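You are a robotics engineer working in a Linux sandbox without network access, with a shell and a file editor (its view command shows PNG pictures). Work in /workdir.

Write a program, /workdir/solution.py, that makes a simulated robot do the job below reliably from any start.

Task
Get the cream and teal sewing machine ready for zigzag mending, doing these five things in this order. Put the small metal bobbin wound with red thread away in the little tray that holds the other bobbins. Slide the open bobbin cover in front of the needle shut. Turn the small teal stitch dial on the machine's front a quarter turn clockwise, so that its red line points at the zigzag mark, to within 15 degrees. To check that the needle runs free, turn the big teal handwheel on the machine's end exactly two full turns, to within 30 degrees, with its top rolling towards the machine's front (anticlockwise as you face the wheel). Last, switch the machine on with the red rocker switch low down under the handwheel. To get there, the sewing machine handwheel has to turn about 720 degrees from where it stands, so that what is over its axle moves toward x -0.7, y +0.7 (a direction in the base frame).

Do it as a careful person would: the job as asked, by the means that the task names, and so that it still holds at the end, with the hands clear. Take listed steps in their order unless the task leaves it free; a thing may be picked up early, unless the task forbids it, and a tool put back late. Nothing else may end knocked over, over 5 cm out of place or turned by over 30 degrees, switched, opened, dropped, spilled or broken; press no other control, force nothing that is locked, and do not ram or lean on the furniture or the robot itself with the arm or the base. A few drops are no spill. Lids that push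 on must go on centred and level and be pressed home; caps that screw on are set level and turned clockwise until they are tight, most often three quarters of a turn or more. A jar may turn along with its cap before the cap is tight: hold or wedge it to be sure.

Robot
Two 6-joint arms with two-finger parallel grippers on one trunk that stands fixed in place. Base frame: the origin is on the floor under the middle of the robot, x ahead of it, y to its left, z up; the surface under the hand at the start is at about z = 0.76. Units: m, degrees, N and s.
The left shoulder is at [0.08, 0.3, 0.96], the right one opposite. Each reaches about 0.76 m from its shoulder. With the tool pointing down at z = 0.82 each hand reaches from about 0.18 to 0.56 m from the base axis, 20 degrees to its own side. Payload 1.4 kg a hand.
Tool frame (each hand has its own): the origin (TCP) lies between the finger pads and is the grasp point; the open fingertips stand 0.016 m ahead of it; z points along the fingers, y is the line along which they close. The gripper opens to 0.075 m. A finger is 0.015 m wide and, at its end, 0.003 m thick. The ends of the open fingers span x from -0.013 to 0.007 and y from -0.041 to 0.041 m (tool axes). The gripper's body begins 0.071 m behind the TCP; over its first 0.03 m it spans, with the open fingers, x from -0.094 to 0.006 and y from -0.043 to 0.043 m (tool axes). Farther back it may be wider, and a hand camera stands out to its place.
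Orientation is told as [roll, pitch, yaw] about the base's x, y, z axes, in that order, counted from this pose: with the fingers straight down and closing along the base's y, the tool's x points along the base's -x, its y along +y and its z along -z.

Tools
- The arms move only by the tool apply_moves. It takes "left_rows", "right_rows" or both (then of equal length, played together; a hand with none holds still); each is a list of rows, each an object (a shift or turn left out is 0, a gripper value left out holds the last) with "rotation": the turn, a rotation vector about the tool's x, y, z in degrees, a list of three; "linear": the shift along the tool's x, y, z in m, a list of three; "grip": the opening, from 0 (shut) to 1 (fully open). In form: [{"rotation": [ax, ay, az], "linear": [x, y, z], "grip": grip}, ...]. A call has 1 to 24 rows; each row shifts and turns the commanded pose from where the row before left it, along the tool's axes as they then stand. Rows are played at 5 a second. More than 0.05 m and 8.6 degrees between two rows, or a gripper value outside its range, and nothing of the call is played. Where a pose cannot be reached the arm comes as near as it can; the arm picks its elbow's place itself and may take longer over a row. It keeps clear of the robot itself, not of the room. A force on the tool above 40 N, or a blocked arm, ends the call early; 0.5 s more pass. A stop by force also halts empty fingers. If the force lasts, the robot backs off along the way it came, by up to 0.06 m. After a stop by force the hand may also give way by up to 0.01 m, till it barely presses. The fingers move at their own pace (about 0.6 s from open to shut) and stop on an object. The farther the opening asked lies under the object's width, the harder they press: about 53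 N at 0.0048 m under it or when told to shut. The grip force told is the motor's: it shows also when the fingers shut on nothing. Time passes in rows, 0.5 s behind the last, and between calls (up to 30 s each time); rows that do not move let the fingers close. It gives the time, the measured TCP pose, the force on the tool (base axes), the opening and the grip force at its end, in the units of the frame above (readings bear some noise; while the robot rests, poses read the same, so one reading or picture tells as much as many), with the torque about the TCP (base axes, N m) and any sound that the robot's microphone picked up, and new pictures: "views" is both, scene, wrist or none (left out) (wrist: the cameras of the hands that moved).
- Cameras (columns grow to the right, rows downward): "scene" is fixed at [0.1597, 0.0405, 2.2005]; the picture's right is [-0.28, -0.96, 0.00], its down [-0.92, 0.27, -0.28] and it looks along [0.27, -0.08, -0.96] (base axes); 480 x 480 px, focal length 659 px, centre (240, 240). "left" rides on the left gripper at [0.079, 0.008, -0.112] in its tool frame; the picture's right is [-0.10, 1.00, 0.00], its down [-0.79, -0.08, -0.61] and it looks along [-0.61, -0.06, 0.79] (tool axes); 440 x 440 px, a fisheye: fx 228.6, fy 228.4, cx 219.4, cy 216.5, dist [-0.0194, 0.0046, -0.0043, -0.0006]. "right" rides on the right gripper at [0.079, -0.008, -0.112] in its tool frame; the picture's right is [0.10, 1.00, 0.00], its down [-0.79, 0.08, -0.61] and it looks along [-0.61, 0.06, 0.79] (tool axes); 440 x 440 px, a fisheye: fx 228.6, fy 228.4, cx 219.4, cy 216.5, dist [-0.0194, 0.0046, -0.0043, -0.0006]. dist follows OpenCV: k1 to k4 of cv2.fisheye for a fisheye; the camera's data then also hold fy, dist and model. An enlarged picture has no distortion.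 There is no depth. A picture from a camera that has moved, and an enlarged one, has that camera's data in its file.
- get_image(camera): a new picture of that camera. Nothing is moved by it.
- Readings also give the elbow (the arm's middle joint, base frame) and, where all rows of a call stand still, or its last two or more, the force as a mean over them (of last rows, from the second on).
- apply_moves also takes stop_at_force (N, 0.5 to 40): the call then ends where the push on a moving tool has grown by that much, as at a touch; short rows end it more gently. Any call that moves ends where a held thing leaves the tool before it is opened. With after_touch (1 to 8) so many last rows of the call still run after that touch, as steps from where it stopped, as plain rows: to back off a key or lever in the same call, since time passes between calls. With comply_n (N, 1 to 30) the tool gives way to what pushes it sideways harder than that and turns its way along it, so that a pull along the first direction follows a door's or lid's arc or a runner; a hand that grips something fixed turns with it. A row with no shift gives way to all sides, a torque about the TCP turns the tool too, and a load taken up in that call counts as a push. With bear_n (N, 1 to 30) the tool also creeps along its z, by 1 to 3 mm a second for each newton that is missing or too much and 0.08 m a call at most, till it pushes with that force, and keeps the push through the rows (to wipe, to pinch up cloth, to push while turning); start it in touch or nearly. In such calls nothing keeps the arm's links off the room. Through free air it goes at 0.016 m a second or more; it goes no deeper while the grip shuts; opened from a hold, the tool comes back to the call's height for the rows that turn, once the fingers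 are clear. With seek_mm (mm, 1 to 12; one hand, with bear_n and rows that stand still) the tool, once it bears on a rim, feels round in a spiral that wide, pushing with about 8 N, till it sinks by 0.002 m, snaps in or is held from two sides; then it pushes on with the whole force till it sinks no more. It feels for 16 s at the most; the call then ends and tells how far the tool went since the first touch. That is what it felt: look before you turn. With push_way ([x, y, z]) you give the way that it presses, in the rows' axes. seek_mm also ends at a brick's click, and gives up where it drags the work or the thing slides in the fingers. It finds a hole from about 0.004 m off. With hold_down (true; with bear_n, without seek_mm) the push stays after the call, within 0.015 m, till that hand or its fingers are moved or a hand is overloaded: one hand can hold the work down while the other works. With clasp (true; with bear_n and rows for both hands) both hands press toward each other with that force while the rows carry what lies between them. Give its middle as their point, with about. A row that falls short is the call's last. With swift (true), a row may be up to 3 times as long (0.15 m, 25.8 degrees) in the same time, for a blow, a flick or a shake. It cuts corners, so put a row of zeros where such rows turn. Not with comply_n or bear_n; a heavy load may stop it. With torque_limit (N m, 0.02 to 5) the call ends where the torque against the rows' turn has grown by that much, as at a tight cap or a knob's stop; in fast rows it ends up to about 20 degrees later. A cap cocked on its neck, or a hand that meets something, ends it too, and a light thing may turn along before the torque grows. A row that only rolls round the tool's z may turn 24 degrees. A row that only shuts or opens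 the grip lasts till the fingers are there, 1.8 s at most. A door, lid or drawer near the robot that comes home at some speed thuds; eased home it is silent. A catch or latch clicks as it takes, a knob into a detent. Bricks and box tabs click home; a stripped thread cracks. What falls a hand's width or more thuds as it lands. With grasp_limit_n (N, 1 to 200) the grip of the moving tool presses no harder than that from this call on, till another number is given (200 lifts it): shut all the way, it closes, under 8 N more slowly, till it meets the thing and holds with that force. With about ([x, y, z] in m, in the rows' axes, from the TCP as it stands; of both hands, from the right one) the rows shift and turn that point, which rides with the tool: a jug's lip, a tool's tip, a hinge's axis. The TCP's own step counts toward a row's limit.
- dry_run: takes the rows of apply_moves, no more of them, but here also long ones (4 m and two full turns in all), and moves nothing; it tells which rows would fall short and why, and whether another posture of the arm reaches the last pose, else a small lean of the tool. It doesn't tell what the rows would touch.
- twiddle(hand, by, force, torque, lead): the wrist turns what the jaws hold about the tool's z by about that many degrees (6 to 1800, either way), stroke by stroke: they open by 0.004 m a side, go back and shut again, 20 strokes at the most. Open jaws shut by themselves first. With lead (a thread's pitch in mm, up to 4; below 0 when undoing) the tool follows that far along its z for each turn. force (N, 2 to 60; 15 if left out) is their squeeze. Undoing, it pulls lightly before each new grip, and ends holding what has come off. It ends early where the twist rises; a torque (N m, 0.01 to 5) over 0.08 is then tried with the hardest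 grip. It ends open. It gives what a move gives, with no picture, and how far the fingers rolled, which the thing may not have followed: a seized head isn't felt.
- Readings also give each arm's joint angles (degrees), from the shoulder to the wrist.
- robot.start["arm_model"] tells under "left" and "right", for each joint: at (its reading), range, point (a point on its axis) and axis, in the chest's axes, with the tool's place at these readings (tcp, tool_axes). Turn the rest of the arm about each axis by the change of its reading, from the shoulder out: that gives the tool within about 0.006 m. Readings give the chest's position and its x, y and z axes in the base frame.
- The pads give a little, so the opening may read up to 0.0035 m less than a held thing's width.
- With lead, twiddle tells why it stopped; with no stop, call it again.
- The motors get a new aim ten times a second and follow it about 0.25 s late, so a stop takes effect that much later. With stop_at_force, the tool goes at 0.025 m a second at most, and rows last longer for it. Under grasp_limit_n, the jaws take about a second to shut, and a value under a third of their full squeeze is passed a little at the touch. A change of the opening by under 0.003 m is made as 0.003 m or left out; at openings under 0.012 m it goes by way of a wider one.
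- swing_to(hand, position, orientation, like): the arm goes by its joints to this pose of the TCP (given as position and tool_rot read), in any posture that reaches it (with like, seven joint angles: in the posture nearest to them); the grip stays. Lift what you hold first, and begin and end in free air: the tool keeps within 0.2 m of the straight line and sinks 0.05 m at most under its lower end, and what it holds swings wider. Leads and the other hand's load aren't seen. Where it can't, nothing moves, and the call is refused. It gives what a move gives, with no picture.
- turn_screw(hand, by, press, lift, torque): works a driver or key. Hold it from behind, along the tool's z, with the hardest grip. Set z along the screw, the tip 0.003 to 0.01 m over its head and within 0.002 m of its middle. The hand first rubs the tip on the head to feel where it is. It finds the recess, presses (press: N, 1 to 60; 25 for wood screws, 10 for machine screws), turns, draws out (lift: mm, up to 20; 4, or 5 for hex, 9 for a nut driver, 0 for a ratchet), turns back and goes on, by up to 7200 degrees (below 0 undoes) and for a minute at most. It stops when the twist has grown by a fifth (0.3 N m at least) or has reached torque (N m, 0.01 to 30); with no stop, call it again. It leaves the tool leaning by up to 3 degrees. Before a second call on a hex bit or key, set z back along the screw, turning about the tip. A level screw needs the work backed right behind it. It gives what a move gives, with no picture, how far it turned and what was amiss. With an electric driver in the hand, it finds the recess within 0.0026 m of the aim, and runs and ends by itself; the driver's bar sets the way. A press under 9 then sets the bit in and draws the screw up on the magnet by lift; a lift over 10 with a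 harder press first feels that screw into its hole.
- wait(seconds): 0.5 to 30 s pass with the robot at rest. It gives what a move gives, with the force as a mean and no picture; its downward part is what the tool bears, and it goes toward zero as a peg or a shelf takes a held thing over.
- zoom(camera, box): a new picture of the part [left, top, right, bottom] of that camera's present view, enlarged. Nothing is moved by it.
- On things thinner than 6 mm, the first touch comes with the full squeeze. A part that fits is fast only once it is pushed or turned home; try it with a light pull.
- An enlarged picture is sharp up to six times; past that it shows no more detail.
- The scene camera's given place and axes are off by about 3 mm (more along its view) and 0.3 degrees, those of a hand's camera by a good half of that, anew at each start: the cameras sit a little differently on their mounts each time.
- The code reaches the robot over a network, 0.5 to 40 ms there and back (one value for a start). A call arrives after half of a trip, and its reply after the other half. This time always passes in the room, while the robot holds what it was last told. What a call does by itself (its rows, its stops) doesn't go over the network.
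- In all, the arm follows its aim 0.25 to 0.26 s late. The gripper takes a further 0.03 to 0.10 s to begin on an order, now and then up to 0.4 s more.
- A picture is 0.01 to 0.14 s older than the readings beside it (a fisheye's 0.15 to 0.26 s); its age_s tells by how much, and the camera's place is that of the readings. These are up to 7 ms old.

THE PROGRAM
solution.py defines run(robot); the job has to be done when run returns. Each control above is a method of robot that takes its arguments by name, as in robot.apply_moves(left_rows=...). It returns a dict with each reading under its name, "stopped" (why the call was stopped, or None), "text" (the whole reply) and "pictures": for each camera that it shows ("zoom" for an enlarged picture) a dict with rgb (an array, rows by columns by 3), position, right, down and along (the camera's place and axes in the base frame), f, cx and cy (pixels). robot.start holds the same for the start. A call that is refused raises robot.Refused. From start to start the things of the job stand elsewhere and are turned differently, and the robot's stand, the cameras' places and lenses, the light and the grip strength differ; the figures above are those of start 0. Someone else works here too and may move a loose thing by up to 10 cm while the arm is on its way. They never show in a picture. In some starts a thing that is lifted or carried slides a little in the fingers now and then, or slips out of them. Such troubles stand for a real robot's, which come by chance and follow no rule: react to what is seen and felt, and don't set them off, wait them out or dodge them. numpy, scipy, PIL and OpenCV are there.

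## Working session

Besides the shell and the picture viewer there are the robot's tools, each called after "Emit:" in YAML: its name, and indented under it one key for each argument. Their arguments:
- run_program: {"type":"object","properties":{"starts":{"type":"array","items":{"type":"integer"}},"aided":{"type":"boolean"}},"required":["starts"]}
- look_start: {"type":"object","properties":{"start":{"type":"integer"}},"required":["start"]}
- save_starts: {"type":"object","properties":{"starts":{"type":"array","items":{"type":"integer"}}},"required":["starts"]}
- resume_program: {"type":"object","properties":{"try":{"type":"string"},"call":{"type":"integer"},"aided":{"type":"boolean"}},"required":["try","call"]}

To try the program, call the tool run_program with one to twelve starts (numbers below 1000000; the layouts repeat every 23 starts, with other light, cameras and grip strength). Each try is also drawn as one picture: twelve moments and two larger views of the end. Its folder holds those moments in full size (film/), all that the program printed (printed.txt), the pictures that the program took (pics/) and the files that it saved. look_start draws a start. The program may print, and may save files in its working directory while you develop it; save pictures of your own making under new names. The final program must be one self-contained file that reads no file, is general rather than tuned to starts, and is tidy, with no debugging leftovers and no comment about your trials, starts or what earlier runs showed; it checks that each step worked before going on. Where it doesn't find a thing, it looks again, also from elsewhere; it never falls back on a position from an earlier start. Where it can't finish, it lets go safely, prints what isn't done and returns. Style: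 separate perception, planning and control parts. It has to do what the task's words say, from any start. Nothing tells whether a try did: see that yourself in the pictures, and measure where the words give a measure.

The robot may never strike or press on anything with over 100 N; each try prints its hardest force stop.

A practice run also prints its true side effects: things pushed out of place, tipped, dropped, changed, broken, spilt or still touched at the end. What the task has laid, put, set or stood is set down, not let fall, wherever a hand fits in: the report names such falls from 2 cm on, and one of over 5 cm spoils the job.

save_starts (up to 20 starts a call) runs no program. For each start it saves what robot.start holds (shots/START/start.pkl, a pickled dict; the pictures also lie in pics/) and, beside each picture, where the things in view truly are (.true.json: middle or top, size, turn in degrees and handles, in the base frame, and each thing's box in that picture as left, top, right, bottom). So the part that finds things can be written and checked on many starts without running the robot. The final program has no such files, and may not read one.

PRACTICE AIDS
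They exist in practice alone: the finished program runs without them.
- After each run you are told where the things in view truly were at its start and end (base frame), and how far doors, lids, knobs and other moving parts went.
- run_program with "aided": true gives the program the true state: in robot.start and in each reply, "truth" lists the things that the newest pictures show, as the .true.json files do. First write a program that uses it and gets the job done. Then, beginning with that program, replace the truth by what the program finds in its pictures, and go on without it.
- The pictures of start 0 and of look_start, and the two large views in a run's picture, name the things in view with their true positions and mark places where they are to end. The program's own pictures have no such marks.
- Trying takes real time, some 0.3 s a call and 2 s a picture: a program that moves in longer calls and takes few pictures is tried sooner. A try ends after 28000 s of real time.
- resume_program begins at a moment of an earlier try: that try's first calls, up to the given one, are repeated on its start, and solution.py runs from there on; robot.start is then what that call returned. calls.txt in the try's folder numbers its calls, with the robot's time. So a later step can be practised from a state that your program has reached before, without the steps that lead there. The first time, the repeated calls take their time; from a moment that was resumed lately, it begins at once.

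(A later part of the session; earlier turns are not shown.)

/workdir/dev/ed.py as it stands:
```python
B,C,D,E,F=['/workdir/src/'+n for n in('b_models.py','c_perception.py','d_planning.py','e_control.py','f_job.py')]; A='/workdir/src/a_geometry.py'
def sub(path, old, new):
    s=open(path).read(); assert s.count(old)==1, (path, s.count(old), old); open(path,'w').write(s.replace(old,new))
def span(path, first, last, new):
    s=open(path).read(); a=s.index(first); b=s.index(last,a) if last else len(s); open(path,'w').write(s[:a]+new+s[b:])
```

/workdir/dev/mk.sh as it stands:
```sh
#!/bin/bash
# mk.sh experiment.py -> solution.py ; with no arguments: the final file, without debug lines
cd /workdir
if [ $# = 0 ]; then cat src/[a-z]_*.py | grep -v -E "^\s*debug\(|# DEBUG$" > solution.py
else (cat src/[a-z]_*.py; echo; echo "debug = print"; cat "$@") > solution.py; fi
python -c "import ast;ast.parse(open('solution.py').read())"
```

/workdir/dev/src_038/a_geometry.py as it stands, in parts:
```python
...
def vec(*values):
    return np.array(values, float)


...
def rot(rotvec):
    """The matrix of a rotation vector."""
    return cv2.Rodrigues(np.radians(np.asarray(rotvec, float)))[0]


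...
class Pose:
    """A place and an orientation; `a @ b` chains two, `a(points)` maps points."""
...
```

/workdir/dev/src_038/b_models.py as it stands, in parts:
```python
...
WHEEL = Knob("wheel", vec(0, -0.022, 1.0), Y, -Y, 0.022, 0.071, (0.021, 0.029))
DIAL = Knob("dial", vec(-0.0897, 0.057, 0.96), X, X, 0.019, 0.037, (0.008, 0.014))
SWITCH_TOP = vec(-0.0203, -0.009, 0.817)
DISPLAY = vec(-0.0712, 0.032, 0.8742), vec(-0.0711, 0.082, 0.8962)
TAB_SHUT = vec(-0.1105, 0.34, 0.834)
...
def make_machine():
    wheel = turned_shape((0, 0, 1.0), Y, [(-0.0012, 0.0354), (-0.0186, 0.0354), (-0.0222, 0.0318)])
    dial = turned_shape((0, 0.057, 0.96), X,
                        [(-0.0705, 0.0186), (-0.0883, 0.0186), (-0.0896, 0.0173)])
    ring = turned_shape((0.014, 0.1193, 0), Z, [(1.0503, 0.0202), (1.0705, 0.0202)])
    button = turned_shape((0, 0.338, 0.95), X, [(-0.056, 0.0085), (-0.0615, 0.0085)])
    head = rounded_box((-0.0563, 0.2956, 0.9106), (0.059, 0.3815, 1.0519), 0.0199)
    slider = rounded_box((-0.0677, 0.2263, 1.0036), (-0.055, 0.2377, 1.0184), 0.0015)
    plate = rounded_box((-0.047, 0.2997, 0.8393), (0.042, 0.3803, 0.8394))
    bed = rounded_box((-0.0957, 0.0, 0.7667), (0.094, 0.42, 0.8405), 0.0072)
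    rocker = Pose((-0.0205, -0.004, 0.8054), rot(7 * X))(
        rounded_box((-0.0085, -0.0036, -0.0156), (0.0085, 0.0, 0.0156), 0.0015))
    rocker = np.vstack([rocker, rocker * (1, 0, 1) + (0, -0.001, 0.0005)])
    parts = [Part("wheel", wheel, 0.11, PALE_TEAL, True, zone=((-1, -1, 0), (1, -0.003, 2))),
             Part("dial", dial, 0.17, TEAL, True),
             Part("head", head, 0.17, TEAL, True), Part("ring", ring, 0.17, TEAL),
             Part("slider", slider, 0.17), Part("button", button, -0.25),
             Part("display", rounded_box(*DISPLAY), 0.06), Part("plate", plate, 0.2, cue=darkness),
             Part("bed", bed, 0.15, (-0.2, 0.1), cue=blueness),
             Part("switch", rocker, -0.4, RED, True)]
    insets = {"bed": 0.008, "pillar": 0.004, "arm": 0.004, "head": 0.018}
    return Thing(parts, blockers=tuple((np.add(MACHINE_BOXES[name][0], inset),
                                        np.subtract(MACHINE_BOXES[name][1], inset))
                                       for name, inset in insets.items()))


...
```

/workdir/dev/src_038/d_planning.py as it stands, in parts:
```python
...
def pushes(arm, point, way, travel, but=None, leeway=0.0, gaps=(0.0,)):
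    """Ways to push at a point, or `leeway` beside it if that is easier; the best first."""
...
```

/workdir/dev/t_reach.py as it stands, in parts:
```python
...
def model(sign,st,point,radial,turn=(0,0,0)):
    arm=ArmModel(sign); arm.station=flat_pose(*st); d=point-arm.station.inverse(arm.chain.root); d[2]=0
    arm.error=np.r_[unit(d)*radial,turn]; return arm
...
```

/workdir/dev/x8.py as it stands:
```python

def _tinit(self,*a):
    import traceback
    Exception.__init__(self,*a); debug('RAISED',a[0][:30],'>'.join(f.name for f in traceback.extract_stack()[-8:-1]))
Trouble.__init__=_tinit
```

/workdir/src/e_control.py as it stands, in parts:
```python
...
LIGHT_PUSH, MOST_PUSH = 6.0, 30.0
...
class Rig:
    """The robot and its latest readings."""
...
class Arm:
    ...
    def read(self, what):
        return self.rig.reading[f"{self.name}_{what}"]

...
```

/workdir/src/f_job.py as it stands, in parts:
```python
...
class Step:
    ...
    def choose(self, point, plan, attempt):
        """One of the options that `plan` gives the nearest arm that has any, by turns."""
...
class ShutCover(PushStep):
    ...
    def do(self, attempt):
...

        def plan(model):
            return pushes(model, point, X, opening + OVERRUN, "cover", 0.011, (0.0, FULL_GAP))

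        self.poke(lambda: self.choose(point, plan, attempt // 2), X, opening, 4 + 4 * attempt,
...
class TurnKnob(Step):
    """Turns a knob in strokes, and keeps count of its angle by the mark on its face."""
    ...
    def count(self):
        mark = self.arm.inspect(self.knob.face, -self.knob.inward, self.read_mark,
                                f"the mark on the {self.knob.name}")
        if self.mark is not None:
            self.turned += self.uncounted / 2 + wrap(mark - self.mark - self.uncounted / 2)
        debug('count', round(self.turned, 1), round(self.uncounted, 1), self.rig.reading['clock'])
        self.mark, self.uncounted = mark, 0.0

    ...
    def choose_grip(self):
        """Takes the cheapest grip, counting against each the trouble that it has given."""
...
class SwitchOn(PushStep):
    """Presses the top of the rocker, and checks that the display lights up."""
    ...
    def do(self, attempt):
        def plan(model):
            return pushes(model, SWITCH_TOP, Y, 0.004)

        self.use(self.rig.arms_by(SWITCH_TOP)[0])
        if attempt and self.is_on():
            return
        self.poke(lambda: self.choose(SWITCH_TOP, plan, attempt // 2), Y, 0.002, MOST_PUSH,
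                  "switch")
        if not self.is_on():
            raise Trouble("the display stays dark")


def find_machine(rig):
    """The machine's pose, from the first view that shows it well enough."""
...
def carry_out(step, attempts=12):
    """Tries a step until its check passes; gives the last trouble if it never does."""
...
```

Emit:
run_program:
  starts: [35,32]
  aided: true

```text
start 35: the program ran to its end; ended at 375 s after 296 calls; force stops 1, the hardest at 40 N; side effects: none; picture: runs/040_start35/film.png
truly, at the start (base frame, m): bobbin middle [0.53, 0.213, 0.766], turned -133.0 degrees; bobbin tray top [0.52, 0.32, 0.763], turned 180.0 degrees; sewing machine bobbin cover middle [0.643, 0.29, 0.837], slid to 0.042 (shut 0.0, open 0.042); sewing machine stitch dial middle [0.69, 0.007, 0.96], turned to 0.0 degrees (shut 0.0, open 180.0); sewing machine handwheel middle [0.77, -0.062, 1.0], turned to -0.0 degrees (shut 0.0, open 360.0); sewing machine power switch middle [0.75, -0.054, 0.805], turned to -7.0 degrees (shut -7.0, open 7.0); bobbin middle [0.469, 0.3, 0.77], turned 90.0 degrees; bobbin middle [0.469, 0.34, 0.77], turned 90.0 degrees; bobbin middle [0.503, 0.34, 0.77], turned 90.0 degrees; thread spool middle [0.512, -0.22, 0.786], turned -180.0 degrees; bobbin tray middle [0.52, 0.32, 0.766], turned 180.0 degrees; bobbin middle [0.537, 0.3, 0.77], turned 90.0 degrees; bobbin middle [0.537, 0.34, 0.77], turned 90.0 degrees; bobbin middle [0.571, 0.3, 0.77], turned 90.0 degrees; bobbin middle [0.571, 0.34, 0.77], turned 90.0 degrees; thread spool middle [0.532, -0.17, 0.786], turned -180.0 degrees
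truly, at the end (base frame, m): bobbin middle [0.53, 0.213, 0.766], turned -133.0 degrees; bobbin tray top [0.52, 0.32, 0.763], turned 180.0 degrees; sewing machine bobbin cover middle [0.643, 0.29, 0.837], slid to 0.042 (shut 0.0, open 0.042); sewing machine stitch dial middle [0.69, 0.007, 0.96], turned to 0.0 degrees (shut 0.0, open 180.0); sewing machine handwheel middle [0.77, -0.062, 1.0], turned to 0.0 degrees (shut 0.0, open 360.0); sewing machine power switch middle [0.75, -0.054, 0.805], turned to 7.0 degrees (shut -7.0, open 7.0); sewing machine middle [0.77, 0.16, 0.915], turned -90.0 degrees; sewing machine speed slider middle [0.71, 0.182, 1.011], slid to 0.0 (shut 0.0, open 0.05); thread spool middle [0.512, -0.12, 0.786], turned -180.0 degrees; thread spool middle [0.532, -0.17, 0.786], turned -180.0 degrees; thread spool middle [0.512, -0.22, 0.786], turned -180.0 degrees; sewing machine start button middle [0.712, 0.288, 0.95], slid to -0.0 (shut 0.0, open 0.002); pin cushion middle [0.652, -0.258, 0.78]; sewing machine needle bar middle [0.76, 0.289, 0.892], slid to 0.0 (shut 0.0, open 0.011); bobbin middle [0.469, 0.34, 0.77], turned 90.0 degrees; sewing machine presser foot middle [0.776, 0.29, 0.89], slid to 0.0119 (shut 0.0, open 0.012)
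truly, parts that move: sewing machine bobbin cover slides from 0 (shut) to 42 (open) mm: 42 at the start, 42 to 42 on the way, 42 at the end; sewing machine stitch dial turns from 0 (shut) to 180 (open) degrees: 0 at the start, 0 to 0 on the way, 0 at the end; sewing machine handwheel turns from 0 (shut) to 360 (open) degrees: -0 at the start, -0 to -0 on the way, 0 at the end; sewing machine power switch turns from -7 (shut) to 7 (open) degrees: -7 at the start, -7 to 7 on the way, 7 at the end; sewing desk right top drawer slides from 0 (shut) to 343 (open) mm: 0 at the start, 0 to 0 on the way, 0 at the end; sewing machine speed slider slides from 0 (shut) to 50 (open) mm: 0 at the start, 0 to 0 on the way, 0 at the end; sewing machine start button slides from 0 (shut) to 2 (open) mm: -0 at the start, -0 to -0 on the way, -0 at the end; sewing machine needle bar slides from 0 (shut) to 11 (open) mm: 0 at the start, 0 to 0 on the way, 0 at the end
STOP 47 stopped in row 4 (right hand): the arm was blocked (hand on something outside); the commanded pose is now the measured one
Trying to switch the machine on: the display stays dark.
STOP 97 stopped in row 9 (right hand): the arm was blocked (hand on something outside); the commanded pose is now the measured one
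Trying to switch the machine on: the display stays dark.
STOP 137 stopped in row 6 (right hand): the force on the tool passed its limit at 40 N (the readings are from after the stop); the commanded pose is now the measured one
Trying to switch the machine on: the display stays dark.
STOP 189 stopped in row 12 (right hand): the arm was blocked (hand on something outside); the commanded pose is now the measured one
Trying to switch the machine on: the display stays dark.
STOP 237 stopped in row 8 (right hand): the arm was blocked (hand on something outside); the commanded pose is now the measured one
Trying to switch the machine on: the display stays dark.
STOP 288 stopped in row 11 (right hand): the arm was blocked (hand on something outside); the commanded pose is now the measured one

start 32: the program ran to its end; ended at 332 s after 266 calls; force stops 0; side effects: none; picture: runs/040_start32/film.png
truly, at the start (base frame, m): bobbin middle [0.544, 0.181, 0.766], turned -101.0 degrees; bobbin tray top [0.52, 0.32, 0.763], turned 180.0 degrees; sewing machine bobbin cover middle [0.643, 0.29, 0.837], slid to 0.042 (shut 0.0, open 0.042); sewing machine stitch dial middle [0.69, 0.007, 0.96], turned to 0.0 degrees (shut 0.0, open 180.0); sewing machine handwheel middle [0.77, -0.062, 1.0], turned to -0.0 degrees (shut 0.0, open 360.0); sewing machine power switch middle [0.75, -0.054, 0.805], turned to -7.0 degrees (shut -7.0, open 7.0); bobbin middle [0.469, 0.3, 0.77], turned 90.0 degrees; bobbin middle [0.469, 0.34, 0.77], turned 90.0 degrees; bobbin middle [0.503, 0.34, 0.77], turned 90.0 degrees; thread spool middle [0.512, -0.22, 0.786], turned -180.0 degrees; bobbin tray middle [0.52, 0.32, 0.766], turned 180.0 degrees; bobbin middle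 [0.537, 0.3, 0.77], turned 90.0 degrees; bobbin middle [0.537, 0.34, 0.77], turned 90.0 degrees; bobbin middle [0.571, 0.3, 0.77], turned 90.0 degrees; thread spool middle [0.532, -0.17, 0.786], turned -180.0 degrees; bobbin middle [0.571, 0.34, 0.77], turned 90.0 degrees
truly, at the end (base frame, m): bobbin middle [0.544, 0.181, 0.766], turned -101.0 degrees; bobbin tray top [0.52, 0.32, 0.763], turned 180.0 degrees; sewing machine bobbin cover middle [0.643, 0.29, 0.837], slid to 0.042 (shut 0.0, open 0.042); sewing machine stitch dial middle [0.69, 0.007, 0.96], turned to 0.0 degrees (shut 0.0, open 180.0); sewing machine handwheel middle [0.77, -0.062, 1.0], turned to 0.0 degrees (shut 0.0, open 360.0); sewing machine power switch middle [0.75, -0.054, 0.805], turned to 7.0 degrees (shut -7.0, open 7.0); sewing machine middle [0.77, 0.16, 0.915], turned -90.0 degrees; sewing machine speed slider middle [0.71, 0.182, 1.011], slid to 0.0 (shut 0.0, open 0.05); thread spool middle [0.512, -0.12, 0.786], turned -180.0 degrees; thread spool middle [0.532, -0.17, 0.786], turned -180.0 degrees; sewing machine start button middle [0.712, 0.288, 0.95], slid to -0.0 (shut 0.0, open 0.002); thread spool middle [0.512, -0.22, 0.786], turned -180.0 degrees; pin cushion middle [0.652, -0.258, 0.78]; sewing machine needle bar middle [0.76, 0.289, 0.892], slid to 0.0 (shut 0.0, open 0.011); bobbin middle [0.469, 0.34, 0.77], turned 90.0 degrees; sewing machine presser foot middle [0.776, 0.29, 0.89], slid to 0.0119 (shut 0.0, open 0.012)
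truly, parts that move: sewing machine bobbin cover slides from 0 (shut) to 42 (open) mm: 42 at the start, 42 to 42 on the way, 42 at the end; sewing machine stitch dial turns from 0 (shut) to 180 (open) degrees: 0 at the start, 0 to 0 on the way, 0 at the end; sewing machine handwheel turns from 0 (shut) to 360 (open) degrees: -0 at the start, -0 to -0 on the way, 0 at the end; sewing machine power switch turns from -7 (shut) to 7 (open) degrees: -7 at the start, -7 to 7 on the way, 7 at the end; sewing desk right top drawer slides from 0 (shut) to 343 (open) mm: 0 at the start, 0 to 0 on the way, 0 at the end; sewing machine speed slider slides from 0 (shut) to 50 (open) mm: 0 at the start, 0 to 0 on the way, 0 at the end; sewing machine start button slides from 0 (shut) to 2 (open) mm: -0 at the start, -0 to -0 on the way, -0 at the end; sewing machine needle bar slides from 0 (shut) to 11 (open) mm: 0 at the start, 0 to 0 on the way, 0 at the end
STOP 52 stopped in row 4 (right hand): the arm was blocked (hand on something outside); the commanded pose is now the measured one
Trying to switch the machine on: the display stays dark.
STOP 101 stopped in row 9 (right hand): the arm was blocked (hand on something outside); the commanded pose is now the measured one
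Trying to switch the machine on: the display stays dark.
STOP 155 stopped in row 8 (right hand): the arm was blocked (hand on something outside); the commanded pose is now the measured one
Trying to switch the machine on: the display stays dark.
STOP 209 stopped in row 12 (right hand): the arm was blocked (hand on something outside); the commanded pose is now the measured one
Trying to switch the machine on: the display stays dark.
STOP 258 stopped in row 10 (right hand): the arm was blocked (hand on something outside); the commanded pose is now the measured one
```

```bash
cd /workdir && for s in 35 32; do echo == $s; grep -E "  N |poke|STOP|HEARD|display " runs/040_start$s/log.txt | awk '{ if ($2=="N" && $3+0<4) next; print }' | cut -c1-120; done
```

```text
== 35
   8  poke 0.0 [-20. 116.  32.] [  90.2 -348.9  -27.7] [14. 74. 47. -8. 70.  5.]
  14  poke 0.0 [-20. 116.  32.] [  90.2 -348.9  -27.7] [ 14.  74.  48. -10.  71.   6.]
  40   N 4.3 [-0.1 -0.5 -1.6] 3.8 47.3 [ 2.2  0.3 -0.1 -1.1 -3.   0.6]
  42   N 5.9 [ 0.3 -0.1 -1.5] 4.7 47.1 [ 2.9 -0.   0.1 -1.4 -4.2  0.9]
  44   N 7.5 [ 0.9  0.2 -1.8] 5.8 47.1 [ 3.7 -0.2 -0.1 -1.1 -5.1  1.1]
  46   N 9.8 [ 0.9  0.5 -2.1] 7.1 47.0 [ 4.8 -0.4 -0.1 -1.4 -6.8  1.4]
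  47 STOP 47 stopped in row 4 (right hand): the arm was blocked (hand on something outside); the commanded pose is now t
  55 display [0.0009 0.0023 0.0041] 1.0
  55 Trying to switch the machine on: the display stays dark.
  59 display [0.     0.     0.0015] 1.0
  59  poke 0.0 [-20. 116.  32.] [  90.2 -348.9  -27.7] [ 14.  74.  47. -10.  71.   6.]
  66  poke 0.0 [-20. 116.  32.] [  90.2 -348.9  -27.7] [ 14.  74.  48. -10.  70.   6.]
  94   N 5.2 [ 1.8  0.4 -2.4] 5.2 46.4 [ 2.7 -0.1  0.4 -0.9 -3.8  0.9]
  96   N 6.7 [ 1.8  0.5 -2.9] 7.0 46.6 [ 3.4 -0.3  0.1 -0.5 -4.9  1.2]
  97 STOP 97 stopped in row 9 (right hand): the arm was blocked (hand on something outside); the commanded pose is now t
 105 display [0.0009 0.0025 0.0047] 1.0
 105 Trying to switch the machine on: the display stays dark.
 109 display [0.     0.001  0.0028] 1.0
 109  poke 0.0 [  0. 124.  36.] [  90.2 -350.3  -28.5] [14. 76. 40. -0. 76. 22.]
 116  poke 0.0 [ 11. 126.  47.] [  90.2 -351.3  -29.3] [12. 78. 38. -1. 70. 35.]
 137 STOP 137 stopped in row 6 (right hand): the force on the tool passed its limit at 40 N (the readings are from after
 145 display [0.0012 0.0036 0.0059] 1.0
 145 Trying to switch the machine on: the display stays dark.
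 149 display [0.     0.0007 0.0024] 1.0
 149  poke 0.0 [  0. 124.  36.] [  90.2 -350.3  -28.5] [15. 76. 40. -0. 76. 22.]
 156  poke 0.0 [  0. 124.  36.] [  90.2 -350.3  -28.5] [14. 75. 43. -3. 76. 23.]
 184   N 4.2 [ 2.3 -0.1  3.9] -8.0 40.8 [ 2.1 -0.1  0.  -1.2 -2.7  0.9]
 186   N 5.9 [2.5 0.4 3.8] -8.0 40.5 [ 2.9 -0.2  0.2 -1.6 -4.1  1.2]
 188   N 7.5 [3.  0.4 3.6] -8.0 39.8 [ 3.5 -0.4  0.7 -2.7 -5.5  1.6]
 189 STOP 189 stopped in row 12 (right hand): the arm was blocked (hand on something outside); the commanded pose is now
 197 display [0.0008 0.0021 0.0039] 1.0
 197 Trying to switch the machine on: the display stays dark.
 197  poke 0.0 [-15. 115.  49.] [  90.2 -349.9  -12.1] [11. 78. 40. -9. 57. 17.]
 203  poke 0.0 [-15. 115.  49.] [  90.2 -349.9  -12.1] [ 10.  78.  41. -10.  57.  17.]
 232   N 4.3 [-0.7 -0.7 -3.9] 8.0 40.5 [ 2.2 -0.8  0.8 -0.2 -2.6  0.9]
 234   N 5.9 [-1.8 -0.2 -5.3] 8.0 40.6 [ 2.9 -0.8  0.6 -1.1 -3.7  1.1]
 236   N 7.5 [ -5.3   0.6 -11.5] 8.0 40.7 [ 3.5 -0.8  0.4 -2.3 -4.7  1.4]
 237 STOP 237 stopped in row 8 (right hand): the arm was blocked (hand on something outside); the commanded pose is now 
 245 display [0.     0.0002 0.0013] 1.0
 245 Trying to switch the machine on: the display stays dark.
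 249 display [0.     0.     0.0012] 1.0
 249  poke 0.0 [-15. 115.  49.] [  90.2 -349.9  -12.1] [10. 78. 40. -9. 57. 17.]
 255  poke 0.0 [-15. 115.  49.] [  90.2 -349.9  -12.1] [ 10.  78.  42. -13.  57.  18.]
 285   N 5.2 [ 0.3 -0.7 -2.6] 4.9 40.4 [ 2.8  0.4 -0.3 -0.1 -3.2  1. ]
 287   N 7.0 [ 0.7 -0.1 -2.4] 6.3 40.1 [ 3.6  0.   0.  -0.1 -4.2  1.3]
 288 STOP 288 stopped in row 11 (right hand): the arm was blocked (hand on something outside); the commanded pose is now
 288 HEARD 288 click
 296 display [0.3561 0.4603 0.5239] 1.0
== 32
   8  poke 0.0 [-20. 116.  32.] [  90.2 -348.9  -27.7] [15. 77. 41. -5. 71.  4.]
  15  poke 0.0 [-20. 116.  32.] [  90.2 -348.9  -27.7] [15. 76. 44. -6. 71.  4.]
  45   N 4.5 [ 1.1  0.4 -2.7] 3.5 43.4 [ 2.4  0.1  0.1 -0.7 -3.5  0.8]
  47   N 6.1 [ 1.6  0.5 -2.9] 5.3 43.4 [ 3.1 -0.1 -0.  -0.6 -4.6  1. ]
  49   N 8.2 [ 1.9  0.6 -2.4] 6.7 43.3 [ 4.1 -0.4 -0.  -0.7 -6.1  1.3]
  51   N 10.9 [ 2.   0.5 -2.5] 8.0 43.3 [ 5.3 -0.5 -0.1 -1.1 -8.2  1.7]
  52 STOP 52 stopped in row 4 (right hand): the arm was blocked (hand on something outside); the commanded pose is now t
  60 display [0.     0.0006 0.0027] 1.0
  60 Trying to switch the machine on: the display stays dark.
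  64 display [0.     0.     0.0003] 1.0
  64  poke 0.0 [-20. 116.  32.] [  90.2 -348.9  -27.7] [15. 76. 43. -6. 71.  5.]
  70  poke 0.0 [-20. 116.  32.] [  90.2 -348.9  -27.7] [15. 76. 44. -7. 71.  4.]
  98   N 4.9 [ 0.8  0.4 -0.9] 1.6 43.7 [ 2.5  0.5 -0.3 -1.  -3.6  0.8]
 100   N 6.6 [ 1.2  0.4 -1.2] 2.3 43.6 [ 3.2  0.4 -0.3 -1.1 -4.8  1. ]
 101 STOP 101 stopped in row 9 (right hand): the arm was blocked (hand on something outside); the commanded pose is now 
 109 display [0.     0.0015 0.0035] 1.0
 109 Trying to switch the machine on: the display stays dark.
 113 display [0.     0.     0.0016] 1.0
 113  poke 0.0 [  0. 124.  36.] [  90.2 -350.3  -28.5] [15. 79. 35.  4. 77. 21.]
 120  poke 0.0 [  0. 124.  36.] [  90.2 -350.3  -28.5] [15. 78. 36.  3. 76. 20.]
 152   N 4.5 [-5.5  2.7 -4.3] 8.0 32.0 [ 2.1 -0.4  0.4 -2.7 -3.5  1.1]
 154   N 6.0 [-9.2  3.7 -9.2] 8.0 31.9 [ 2.8 -0.5  0.4 -3.9 -4.6  1.3]
 155 STOP 155 stopped in row 8 (right hand): the arm was blocked (hand on something outside); the commanded pose is now 
 163 display [0.    0.001 0.003] 1.0
 163 Trying to switch the machine on: the display stays dark.
 167 display [0.     0.     0.0016] 1.0
 167  poke 0.0 [  0. 124.  36.] [  90.2 -350.3  -28.5] [15. 79. 35.  4. 77. 21.]
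 174  poke 0.0 [  0. 124.  36.] [  90.2 -350.3  -28.5] [15. 78. 38.  1. 76. 21.]
 206   N 5.4 [-1.5  1.9 -3. ] 8.0 34.6 [ 2.8 -0.1  0.  -0.9 -4.1  1.3]
 208   N 7.0 [-1.   2.1 -3.2] 8.0 33.8 [ 3.5 -0.5  0.6 -1.6 -5.5  1.6]
 209 STOP 209 stopped in row 12 (right hand): the arm was blocked (hand on something outside); the commanded pose is now
 217 display [0.0001 0.0015 0.0034] 1.0
 217 Trying to switch the machine on: the display stays dark.
 217  poke 0.0 [-10. 115.  46.] [  90.2 -350.2  -12.1] [ 12.  76.  45. -12.  63.  18.]
 223  poke 0.0 [-15. 115.  49.] [  90.2 -349.9  -12.1] [ 11.  79.  40. -11.  58.  16.]
 253   N 4.4 [ 2.6  1.2 -5.1] 4.5 33.1 [ 2.3 -0.1 -0.2 -0.  -2.9  0.7]
 255   N 5.7 [ 2.4  1.3 -5.3] 7.7 33.5 [ 3.  -0.1 -0.7 -0.  -3.8  1. ]
 257   N 7.6 [ 2.1  1.1 -5.1] 8.0 33.3 [ 3.8 -0.4 -0.6 -0.4 -5.1  1.4]
 258 STOP 258 stopped in row 10 (right hand): the arm was blocked (hand on something outside); the commanded pose is now
 258 HEARD 258 click
 266 display [0.3194 0.4295 0.4988] 1.0
```

```bash
cd /workdir && awk '$1>=116 && $1<=139' runs/040_start35/log.txt | cut -c1-150; cat dev/t_calls.py; python dev/t_calls.py runs/040_start35 130:139 right 2>&1 | cut -c1-220 | tail -14
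```

```text
 116  poke 0.0 [ 11. 126.  47.] [  90.2 -351.3  -29.3] [12. 78. 38. -1. 70. 35.]
 117   T [-0.2  0.6  0.2 -0.1 -0.4  0.3] False
 120   V ['switch'] True 68/0.79 0.35 [-1.2  0.2 -0.7] [ 0.5  0.5 -0.2  4.6  1.1 -0.2] 43.7
 125   V ['switch'] True 69/0.78 0.29 [-1.9 -3.9 -0.4] [ 0.5  0.5 -0.2  4.7  1.1 -0.2] 36.4
 128   R [ -1.6 -14.5  -1.1] [ 0.1  1.  -1.   0.7  0.3  0.2]
 129   R [  0.2 -11.7   0.4] [ 0.1  1.  -1.   0.9  0.3 -0.1]
 130   R [-0.2 -9.4  0. ] [ 0.2  0.6 -0.1 -0.   0.4 -0.1]
 131   R [-0.8 -6.4 -2.6] [ 0.3  0.   0.9 -0.8  0.6  0.1]
 132   R [ 0.4 -1.9  2.3] [ 0.1  0.4  0.5 -0.5  0.3  0.2]
 134   N 0.0 [ 0.2 -0.8 -0.7] 0.4 27.0 [ 0.2  0.6 -0.2  0.1  0.2  0.3]
 136   N 0.5 [-3.8  4.4 -4.5] 3.1 28.0 [ 0.   1.1 -1.7  0.5 -0.   0.2]
 137 STOP 137 stopped in row 6 (right hand): the force on the tool passed its limit at 40 N (the readings are from after the stop); the commanded pose
import sys,pickle,numpy as np
np.set_printoptions(precision=1,suppress=True,linewidth=200)
rec=pickle.load(open(sys.argv[1]+'/rec.pkl','rb')); lo,hi=map(int,sys.argv[2].split(':')); h=sys.argv[3]
for k in range(lo,hi+1):
    n,a,r=rec[k]
    if h+'_position' in r and n!='wait': print(k,n[:5],len(a.get(h+'_rows',[])),np.array(r[h+'_position'])*1e3,np.delete(r[h+'_joint angles'],2),'F',np.array(r[h+'_wrist_force']),round(r[h+'_finger_gap']*1e3,1),r.get('heard') or '')
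130 apply 4 [740.  -78.5 829.8] [11.4 82.2 28.8  6.6 68.9 33.1] F [-14.1  -2.    1.4] 0.0 
131 apply 4 [739.5 -75.5 827.2] [11.7 82.9 27.8  6.9 69.1 33.1] F [ 3.6  0.3 -0.4] 0.0 
132 apply 4 [740.4 -70.9 832.1] [12.2 82.5 27.9  6.4 69.8 33.4] F [-12.1  -3.3   1.7] 0.0 
133 apply 6 [740.3 -69.6 829.9] [12.3 83.2 27.   6.7 69.9 33.4] F [ 7.2  1.5 -1.6] 0.0 
135 apply 2 [736.5 -64.1 825.6] [12.8 83.  28.   6.5 69.9 33.7] F [-12.9  -3.9   1.8] 0.0 
137 apply 10 [724.7 -66.3 788.2] [12.8 85.4 28.5  8.1 69.6 33.6] F [ 9.4  1.5 -3.5] 0.0 
138 apply 7 [747.7 -90.6 860.4] [10.3 77.4 34.5  1.7 68.4 32.6] F [ 0.6 -0.5  0.2] 0.0 
139 apply 4 [ 742.2 -109.5  874.3] [ 8.6 73.3 38.   4.5 67.  31.7] F [10.1  1.7 -1.9] 0.0 
```

```bash
cd /workdir && python - <<'EOF'
exec(open('dev/ed.py').read())
sub(B,"SWITCH_TOP = vec(-0.0203, -0.009, 0.817)\n","SWITCH_TOP, ROCKER_TILT = vec(-0.0203, -0.009, 0.817), rot(7 * X)\n")
sub(B,"Pose((-0.0205, -0.004, 0.8054), rot(7 * X))(","Pose((-0.0205, -0.004, 0.8054), ROCKER_TILT)(")
sub(F,"""        def plan(model):
            return pushes(model, SWITCH_TOP, Y, 0.004)
""","""        way = ROCKER_TILT @ Y

        def plan(model):
            return pushes(model, SWITCH_TOP, way, 0.004)
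""")
sub(F,"self.choose(SWITCH_TOP, plan, attempt // 2), Y, 0.002, MOST_PUSH,","self.choose(SWITCH_TOP, plan, attempt // 4), way, 0.002, MOST_PUSH,")
EOF
cat > dev/x15.py <<'EOF'

def run(robot):
    rig=Rig(robot); station=find_machine(rig)
    for arm in rig.arms: arm.model.station=station
    w=TurnKnob(rig,"wheel",WHEEL,720,12,False); w.choose_grip(); w.count()
    carry_out(SwitchOn(rig),6)
EOF
cat > dev/t_n.sh <<'EOF'
#!/bin/bash
for d in "$@"; do echo == $d; grep -E "  N |poke|STOP|HEARD|done|Trying" $d/log.txt | awk '{ if ($2=="N" && $3+0<3) next; print }' | cut -c1-90; done
EOF
chmod +x dev/t_n.sh; dev/mk.sh dev/x15.py dev/x_rec.py
```

```text
(no output)
```

Emit:
run_program:
  starts: [35,101,110]
  aided: true

```text
start 35: the program ran to its end; ended at 75 s after 56 calls; force stops 0; side effects: none; picture: runs/041_start35/film.png
truly, at the start (base frame, m): bobbin middle [0.53, 0.213, 0.766], turned -133.0 degrees; bobbin tray top [0.52, 0.32, 0.763], turned 180.0 degrees; sewing machine bobbin cover middle [0.643, 0.29, 0.837], slid to 0.042 (shut 0.0, open 0.042); sewing machine stitch dial middle [0.69, 0.007, 0.96], turned to 0.0 degrees (shut 0.0, open 180.0); sewing machine handwheel middle [0.77, -0.062, 1.0], turned to -0.0 degrees (shut 0.0, open 360.0); sewing machine power switch middle [0.75, -0.054, 0.805], turned to -7.0 degrees (shut -7.0, open 7.0); bobbin middle [0.469, 0.3, 0.77], turned 90.0 degrees; bobbin middle [0.469, 0.34, 0.77], turned 90.0 degrees; bobbin middle [0.503, 0.34, 0.77], turned 90.0 degrees; thread spool middle [0.512, -0.22, 0.786], turned -180.0 degrees; bobbin tray middle [0.52, 0.32, 0.766], turned 180.0 degrees; bobbin middle [0.537, 0.3, 0.77], turned 90.0 degrees; bobbin middle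 [0.537, 0.34, 0.77], turned 90.0 degrees; bobbin middle [0.571, 0.3, 0.77], turned 90.0 degrees; bobbin middle [0.571, 0.34, 0.77], turned 90.0 degrees; thread spool middle [0.532, -0.17, 0.786], turned -180.0 degrees
truly, at the end (base frame, m): bobbin middle [0.53, 0.213, 0.766], turned -133.0 degrees; bobbin tray top [0.52, 0.32, 0.763], turned 180.0 degrees; sewing machine bobbin cover middle [0.643, 0.29, 0.837], slid to 0.042 (shut 0.0, open 0.042); sewing machine stitch dial middle [0.69, 0.007, 0.96], turned to 0.0 degrees (shut 0.0, open 180.0); sewing machine handwheel middle [0.77, -0.062, 1.0], turned to 0.0 degrees (shut 0.0, open 360.0); sewing machine power switch middle [0.75, -0.054, 0.805], turned to 7.0 degrees (shut -7.0, open 7.0); sewing machine middle [0.77, 0.16, 0.915], turned -90.0 degrees; sewing machine speed slider middle [0.71, 0.182, 1.011], slid to 0.0 (shut 0.0, open 0.05); thread spool middle [0.512, -0.12, 0.786], turned -180.0 degrees; thread spool middle [0.532, -0.17, 0.786], turned -180.0 degrees; thread spool middle [0.512, -0.22, 0.786], turned -180.0 degrees; sewing machine start button middle [0.712, 0.288, 0.95], slid to -0.0 (shut 0.0, open 0.002); pin cushion middle [0.652, -0.258, 0.78]; sewing machine needle bar middle [0.76, 0.289, 0.892], slid to 0.0 (shut 0.0, open 0.011); bobbin middle [0.469, 0.34, 0.77], turned 90.0 degrees; bobbin middle [0.469, 0.3, 0.77], turned 90.0 degrees
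truly, parts that move: sewing machine bobbin cover slides from 0 (shut) to 42 (open) mm: 42 at the start, 42 to 42 on the way, 42 at the end; sewing machine stitch dial turns from 0 (shut) to 180 (open) degrees: 0 at the start, 0 to 0 on the way, 0 at the end; sewing machine handwheel turns from 0 (shut) to 360 (open) degrees: -0 at the start, -0 to -0 on the way, 0 at the end; sewing machine power switch turns from -7 (shut) to 7 (open) degrees: -7 at the start, -7 to 7 on the way, 7 at the end; sewing desk right top drawer slides from 0 (shut) to 343 (open) mm: 0 at the start, 0 to 0 on the way, 0 at the end; sewing machine speed slider slides from 0 (shut) to 50 (open) mm: 0 at the start, 0 to 0 on the way, 0 at the end; sewing machine start button slides from 0 (shut) to 2 (open) mm: -0 at the start, -0 to -0 on the way, -0 at the end; sewing machine needle bar slides from 0 (shut) to 11 (open) mm: 0 at the start, 0 to 0 on the way, 0 at the end

start 101: the program ran to its end; ended at 75 s after 56 calls; force stops 0; side effects: none; picture: runs/041_start101/film.png
truly, at the start (base frame, m): bobbin middle [0.544, 0.181, 0.766], turned -101.0 degrees; bobbin tray top [0.52, 0.32, 0.763], turned 180.0 degrees; sewing machine bobbin cover middle [0.643, 0.29, 0.837], slid to 0.042 (shut 0.0, open 0.042); sewing machine stitch dial middle [0.69, 0.007, 0.96], turned to 0.0 degrees (shut 0.0, open 180.0); sewing machine handwheel middle [0.77, -0.062, 1.0], turned to -0.0 degrees (shut 0.0, open 360.0); sewing machine power switch middle [0.75, -0.054, 0.805], turned to -7.0 degrees (shut -7.0, open 7.0); bobbin middle [0.469, 0.3, 0.77], turned 90.0 degrees; bobbin middle [0.469, 0.34, 0.77], turned 90.0 degrees; bobbin middle [0.503, 0.34,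 0.77], turned 90.0 degrees; thread spool middle [0.512, -0.22, 0.786], turned -180.0 degrees; bobbin tray middle [0.52, 0.32, 0.766], turned 180.0 degrees; bobbin middle [0.537, 0.3, 0.77], turned 90.0 degrees; bobbin middle [0.537, 0.34, 0.77], turned 90.0 degrees; bobbin middle [0.571, 0.3, 0.77], turned 90.0 degrees; bobbin middle [0.571, 0.34, 0.77], turned 90.0 degrees; thread spool middle [0.532, -0.17, 0.786], turned -180.0 degrees
truly, at the end (base frame, m): bobbin middle [0.544, 0.181, 0.766], turned -101.0 degrees; bobbin tray top [0.52, 0.32, 0.763], turned 180.0 degrees; sewing machine bobbin cover middle [0.643, 0.29, 0.837], slid to 0.042 (shut 0.0, open 0.042); sewing machine stitch dial middle [0.69, 0.007, 0.96], turned to 0.0 degrees (shut 0.0, open 180.0); sewing machine handwheel middle [0.77, -0.062, 1.0], turned to 0.0 degrees (shut 0.0, open 360.0); sewing machine power switch middle [0.75, -0.054, 0.805], turned to 7.0 degrees (shut -7.0, open 7.0); sewing machine middle [0.77, 0.16, 0.915], turned -90.0 degrees; sewing machine speed slider middle [0.71, 0.182, 1.011], slid to 0.0 (shut 0.0, open 0.05); thread spool middle [0.512, -0.12, 0.786], turned -180.0 degrees; thread spool middle [0.532, -0.17, 0.786], turned -180.0 degrees; thread spool middle [0.512, -0.22, 0.786], turned -180.0 degrees; sewing machine start button middle [0.712, 0.288, 0.95], slid to -0.0 (shut 0.0, open 0.002); pin cushion middle [0.652, -0.258, 0.78]; sewing machine needle bar middle [0.76, 0.289, 0.892], slid to 0.0 (shut 0.0, open 0.011); bobbin middle [0.469, 0.34, 0.77], turned 90.0 degrees; sewing machine presser foot middle [0.776, 0.29, 0.89], slid to 0.012 (shut 0.0, open 0.012)
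truly, parts that move: sewing machine bobbin cover slides from 0 (shut) to 42 (open) mm: 42 at the start, 42 to 42 on the way, 42 at the end; sewing machine stitch dial turns from 0 (shut) to 180 (open) degrees: 0 at the start, 0 to 0 on the way, 0 at the end; sewing machine handwheel turns from 0 (shut) to 360 (open) degrees: -0 at the start, -0 to -0 on the way, 0 at the end; sewing machine power switch turns from -7 (shut) to 7 (open) degrees: -7 at the start, -7 to 7 on the way, 7 at the end; sewing desk right top drawer slides from 0 (shut) to 343 (open) mm: 0 at the start, 0 to 0 on the way, 0 at the end; sewing machine speed slider slides from 0 (shut) to 50 (open) mm: 0 at the start, 0 to 0 on the way, 0 at the end; sewing machine start button slides from 0 (shut) to 2 (open) mm: -0 at the start, -0 to -0 on the way, -0 at the end; sewing machine needle bar slides from 0 (shut) to 11 (open) mm: 0 at the start, 0 to 0 on the way, 0 at the end

start 110: the program ran to its end; ended at 75 s after 55 calls; force stops 0; side effects: none; picture: runs/041_start110/film.png
truly, at the start (base frame, m): bobbin middle [0.524, 0.19, 0.766], turned 132.0 degrees; bobbin tray top [0.52, 0.32, 0.763], turned 180.0 degrees; sewing machine bobbin cover middle [0.643, 0.29, 0.837], slid to 0.042 (shut 0.0, open 0.042); sewing machine stitch dial middle [0.69, 0.007, 0.96], turned to 0.0 degrees (shut 0.0, open 180.0); sewing machine handwheel middle [0.77, -0.062, 1.0], turned to -0.0 degrees (shut 0.0, open 360.0); sewing machine power switch middle [0.75, -0.054, 0.805], turned to -7.0 degrees (shut -7.0, open 7.0); bobbin middle [0.469, 0.3, 0.77], turned 90.0 degrees; bobbin middle [0.469, 0.34, 0.77], turned 90.0 degrees; bobbin middle [0.503, 0.34, 0.77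], turned 90.0 degrees; thread spool middle [0.512, -0.22, 0.786], turned -180.0 degrees; bobbin tray middle [0.52, 0.32, 0.766], turned 180.0 degrees; bobbin middle [0.537, 0.3, 0.77], turned 90.0 degrees; bobbin middle [0.537, 0.34, 0.77], turned 90.0 degrees; bobbin middle [0.571, 0.3, 0.77], turned 90.0 degrees; thread spool middle [0.532, -0.17, 0.786], turned -180.0 degrees; bobbin middle [0.571, 0.34, 0.77], turned 90.0 degrees
truly, at the end (base frame, m): bobbin middle [0.524, 0.19, 0.766], turned 132.0 degrees; bobbin tray top [0.52, 0.32, 0.763], turned 180.0 degrees; sewing machine bobbin cover middle [0.643, 0.29, 0.837], slid to 0.042 (shut 0.0, open 0.042); sewing machine stitch dial middle [0.69, 0.007, 0.96], turned to 0.0 degrees (shut 0.0, open 180.0); sewing machine handwheel middle [0.77, -0.062, 1.0], turned to 0.0 degrees (shut 0.0, open 360.0); sewing machine power switch middle [0.75, -0.054, 0.805], turned to 7.0 degrees (shut -7.0, open 7.0); sewing machine middle [0.77, 0.16, 0.915], turned -90.0 degrees; sewing machine speed slider middle [0.71, 0.182, 1.011], slid to 0.0 (shut 0.0, open 0.05); thread spool middle [0.512, -0.12, 0.786], turned -180.0 degrees; thread spool middle [0.532, -0.17, 0.786], turned -180.0 degrees; thread spool middle [0.512, -0.22, 0.786], turned -180.0 degrees; sewing machine start button middle [0.712, 0.288, 0.95], slid to -0.0 (shut 0.0, open 0.002); pin cushion middle [0.652, -0.258, 0.78]; sewing machine needle bar middle [0.76, 0.289, 0.892], slid to 0.0 (shut 0.0, open 0.011); sewing machine presser foot middle [0.776, 0.29, 0.89], slid to 0.012 (shut 0.0, open 0.012); bobbin middle [0.469, 0.34, 0.77], turned 90.0 degrees
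truly, parts that move: sewing machine bobbin cover slides from 0 (shut) to 42 (open) mm: 42 at the start, 42 to 42 on the way, 42 at the end; sewing machine stitch dial turns from 0 (shut) to 180 (open) degrees: 0 at the start, 0 to 0 on the way, 0 at the end; sewing machine handwheel turns from 0 (shut) to 360 (open) degrees: -0 at the start, -0 to -0 on the way, 0 at the end; sewing machine power switch turns from -7 (shut) to 7 (open) degrees: -7 at the start, -7 to 7 on the way, 7 at the end; sewing desk right top drawer slides from 0 (shut) to 343 (open) mm: 0 at the start, 0 to 0 on the way, 0 at the end; sewing machine speed slider slides from 0 (shut) to 50 (open) mm: 0 at the start, 0 to 0 on the way, 0 at the end; sewing machine start button slides from 0 (shut) to 2 (open) mm: -0 at the start, -0 to -0 on the way, -0 at the end; sewing machine needle bar slides from 0 (shut) to 11 (open) mm: 0 at the start, 0 to 0 on the way, 0 at the end
```

```bash
cd /workdir && dev/t_n.sh runs/041_*
```

```text
== runs/041_start101
   8  poke 0.0 [-10. 115.  46.] [  90.2 -349.5  -12.2] [ 12.  74.  48. -13.  64.  17.]
  14  poke 0.0 [-10. 115.  46.] [  90.2 -349.5  -12.2] [ 12.  75.  47. -13.  63.  18.]
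  41   N 3.7 [-0.6 -1.  -2.1] 7.0 46.7 [ 2.  -0.5 -0.  -1.1 -2.4  0.8]
  43   N 5.2 [-0.3 -0.8 -1.7] 8.0 46.5 [ 2.7 -0.8  0.1 -1.4 -3.3  1. ]
  45   N 6.8 [-0.4 -0.9 -2.3] 8.0 46.4 [ 3.4 -0.9  0.  -2.  -4.5  1.3]
  46 HEARD 46 click
  47   N 9.2 [ 0.   1.3 -0.2] 8.0 46.1 [ 4.2 -1.1  0.2 -2.6 -6.   1.7]
  56 done switch the machine on 75.3
== runs/041_start110
   8  poke 0.0 [-20. 111.  33.] [  90.2 -348.5  -11.9] [14. 76. 44. -9. 70.  9.]
  14  poke 0.0 [-20. 111.  33.] [  90.2 -348.5  -11.9] [14. 76. 44. -9. 70.  9.]
  40   N 3.2 [ 1.7 -1.   0.1] 0.2 43.9 [ 1.8  0.3  0.  -1.1 -2.5  0.8]
  42   N 4.6 [ 2.1 -1.  -0.1] 0.3 43.8 [ 2.3  0.2  0.  -1.4 -3.6  1.1]
  44   N 6.3 [ 3.6 -1.1  1.8] -0.8 43.5 [ 3.2 -0.   0.2 -1.7 -5.   1.4]
  45 HEARD 45 click
  46   N 8.3 [2.8 1.6 2. ] -1.9 43.5 [ 3.9 -0.1 -0.  -2.3 -6.3  1.7]
  55 done switch the machine on 74.6
== runs/041_start35
   8  poke 0.0 [-10. 115.  46.] [  90.2 -349.5  -12.2] [ 12.  74.  48. -13.  62.  18.]
  15  poke 0.0 [-10. 115.  46.] [  90.2 -349.5  -12.2] [ 12.  74.  49. -15.  63.  20.]
  41   N 3.8 [ 1.8 -0.7 -0.6] 0.5 48.3 [ 2.   0.3 -0.5 -0.6 -2.2  0.7]
  43   N 5.1 [ 2.4 -0.6 -0.6] 0.8 48.0 [ 2.6  0.  -0.3 -0.9 -3.   0.9]
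  45   N 6.8 [ 2.  -0.5 -1.1] 1.5 48.1 [ 3.4 -0.1 -0.5 -1.3 -3.9  1.1]
  46 HEARD 46 click
  47   N 9.1 [ 2.2  2.1 -0.1] 1.5 47.8 [ 4.2 -0.4 -0.4 -1.8 -5.6  1.5]
  56 done switch the machine on 75.3
```

```bash
cd /workdir && mkdir -p dev/src_041 && cp src/*.py dev/src_041/ && dev/mk.sh dev/x8.py dev/x_rec.py && cat > dev/t_sum.sh <<'EOF'
#!/bin/bash
for d in "$@"; do echo == $d; grep -E "RAISED|STOP|done|Trying|count| cover| gap| down|thud" $d/log.txt | cut -c1-130; done
EOF
chmod +x dev/t_sum.sh
```

```text
(no output)
```

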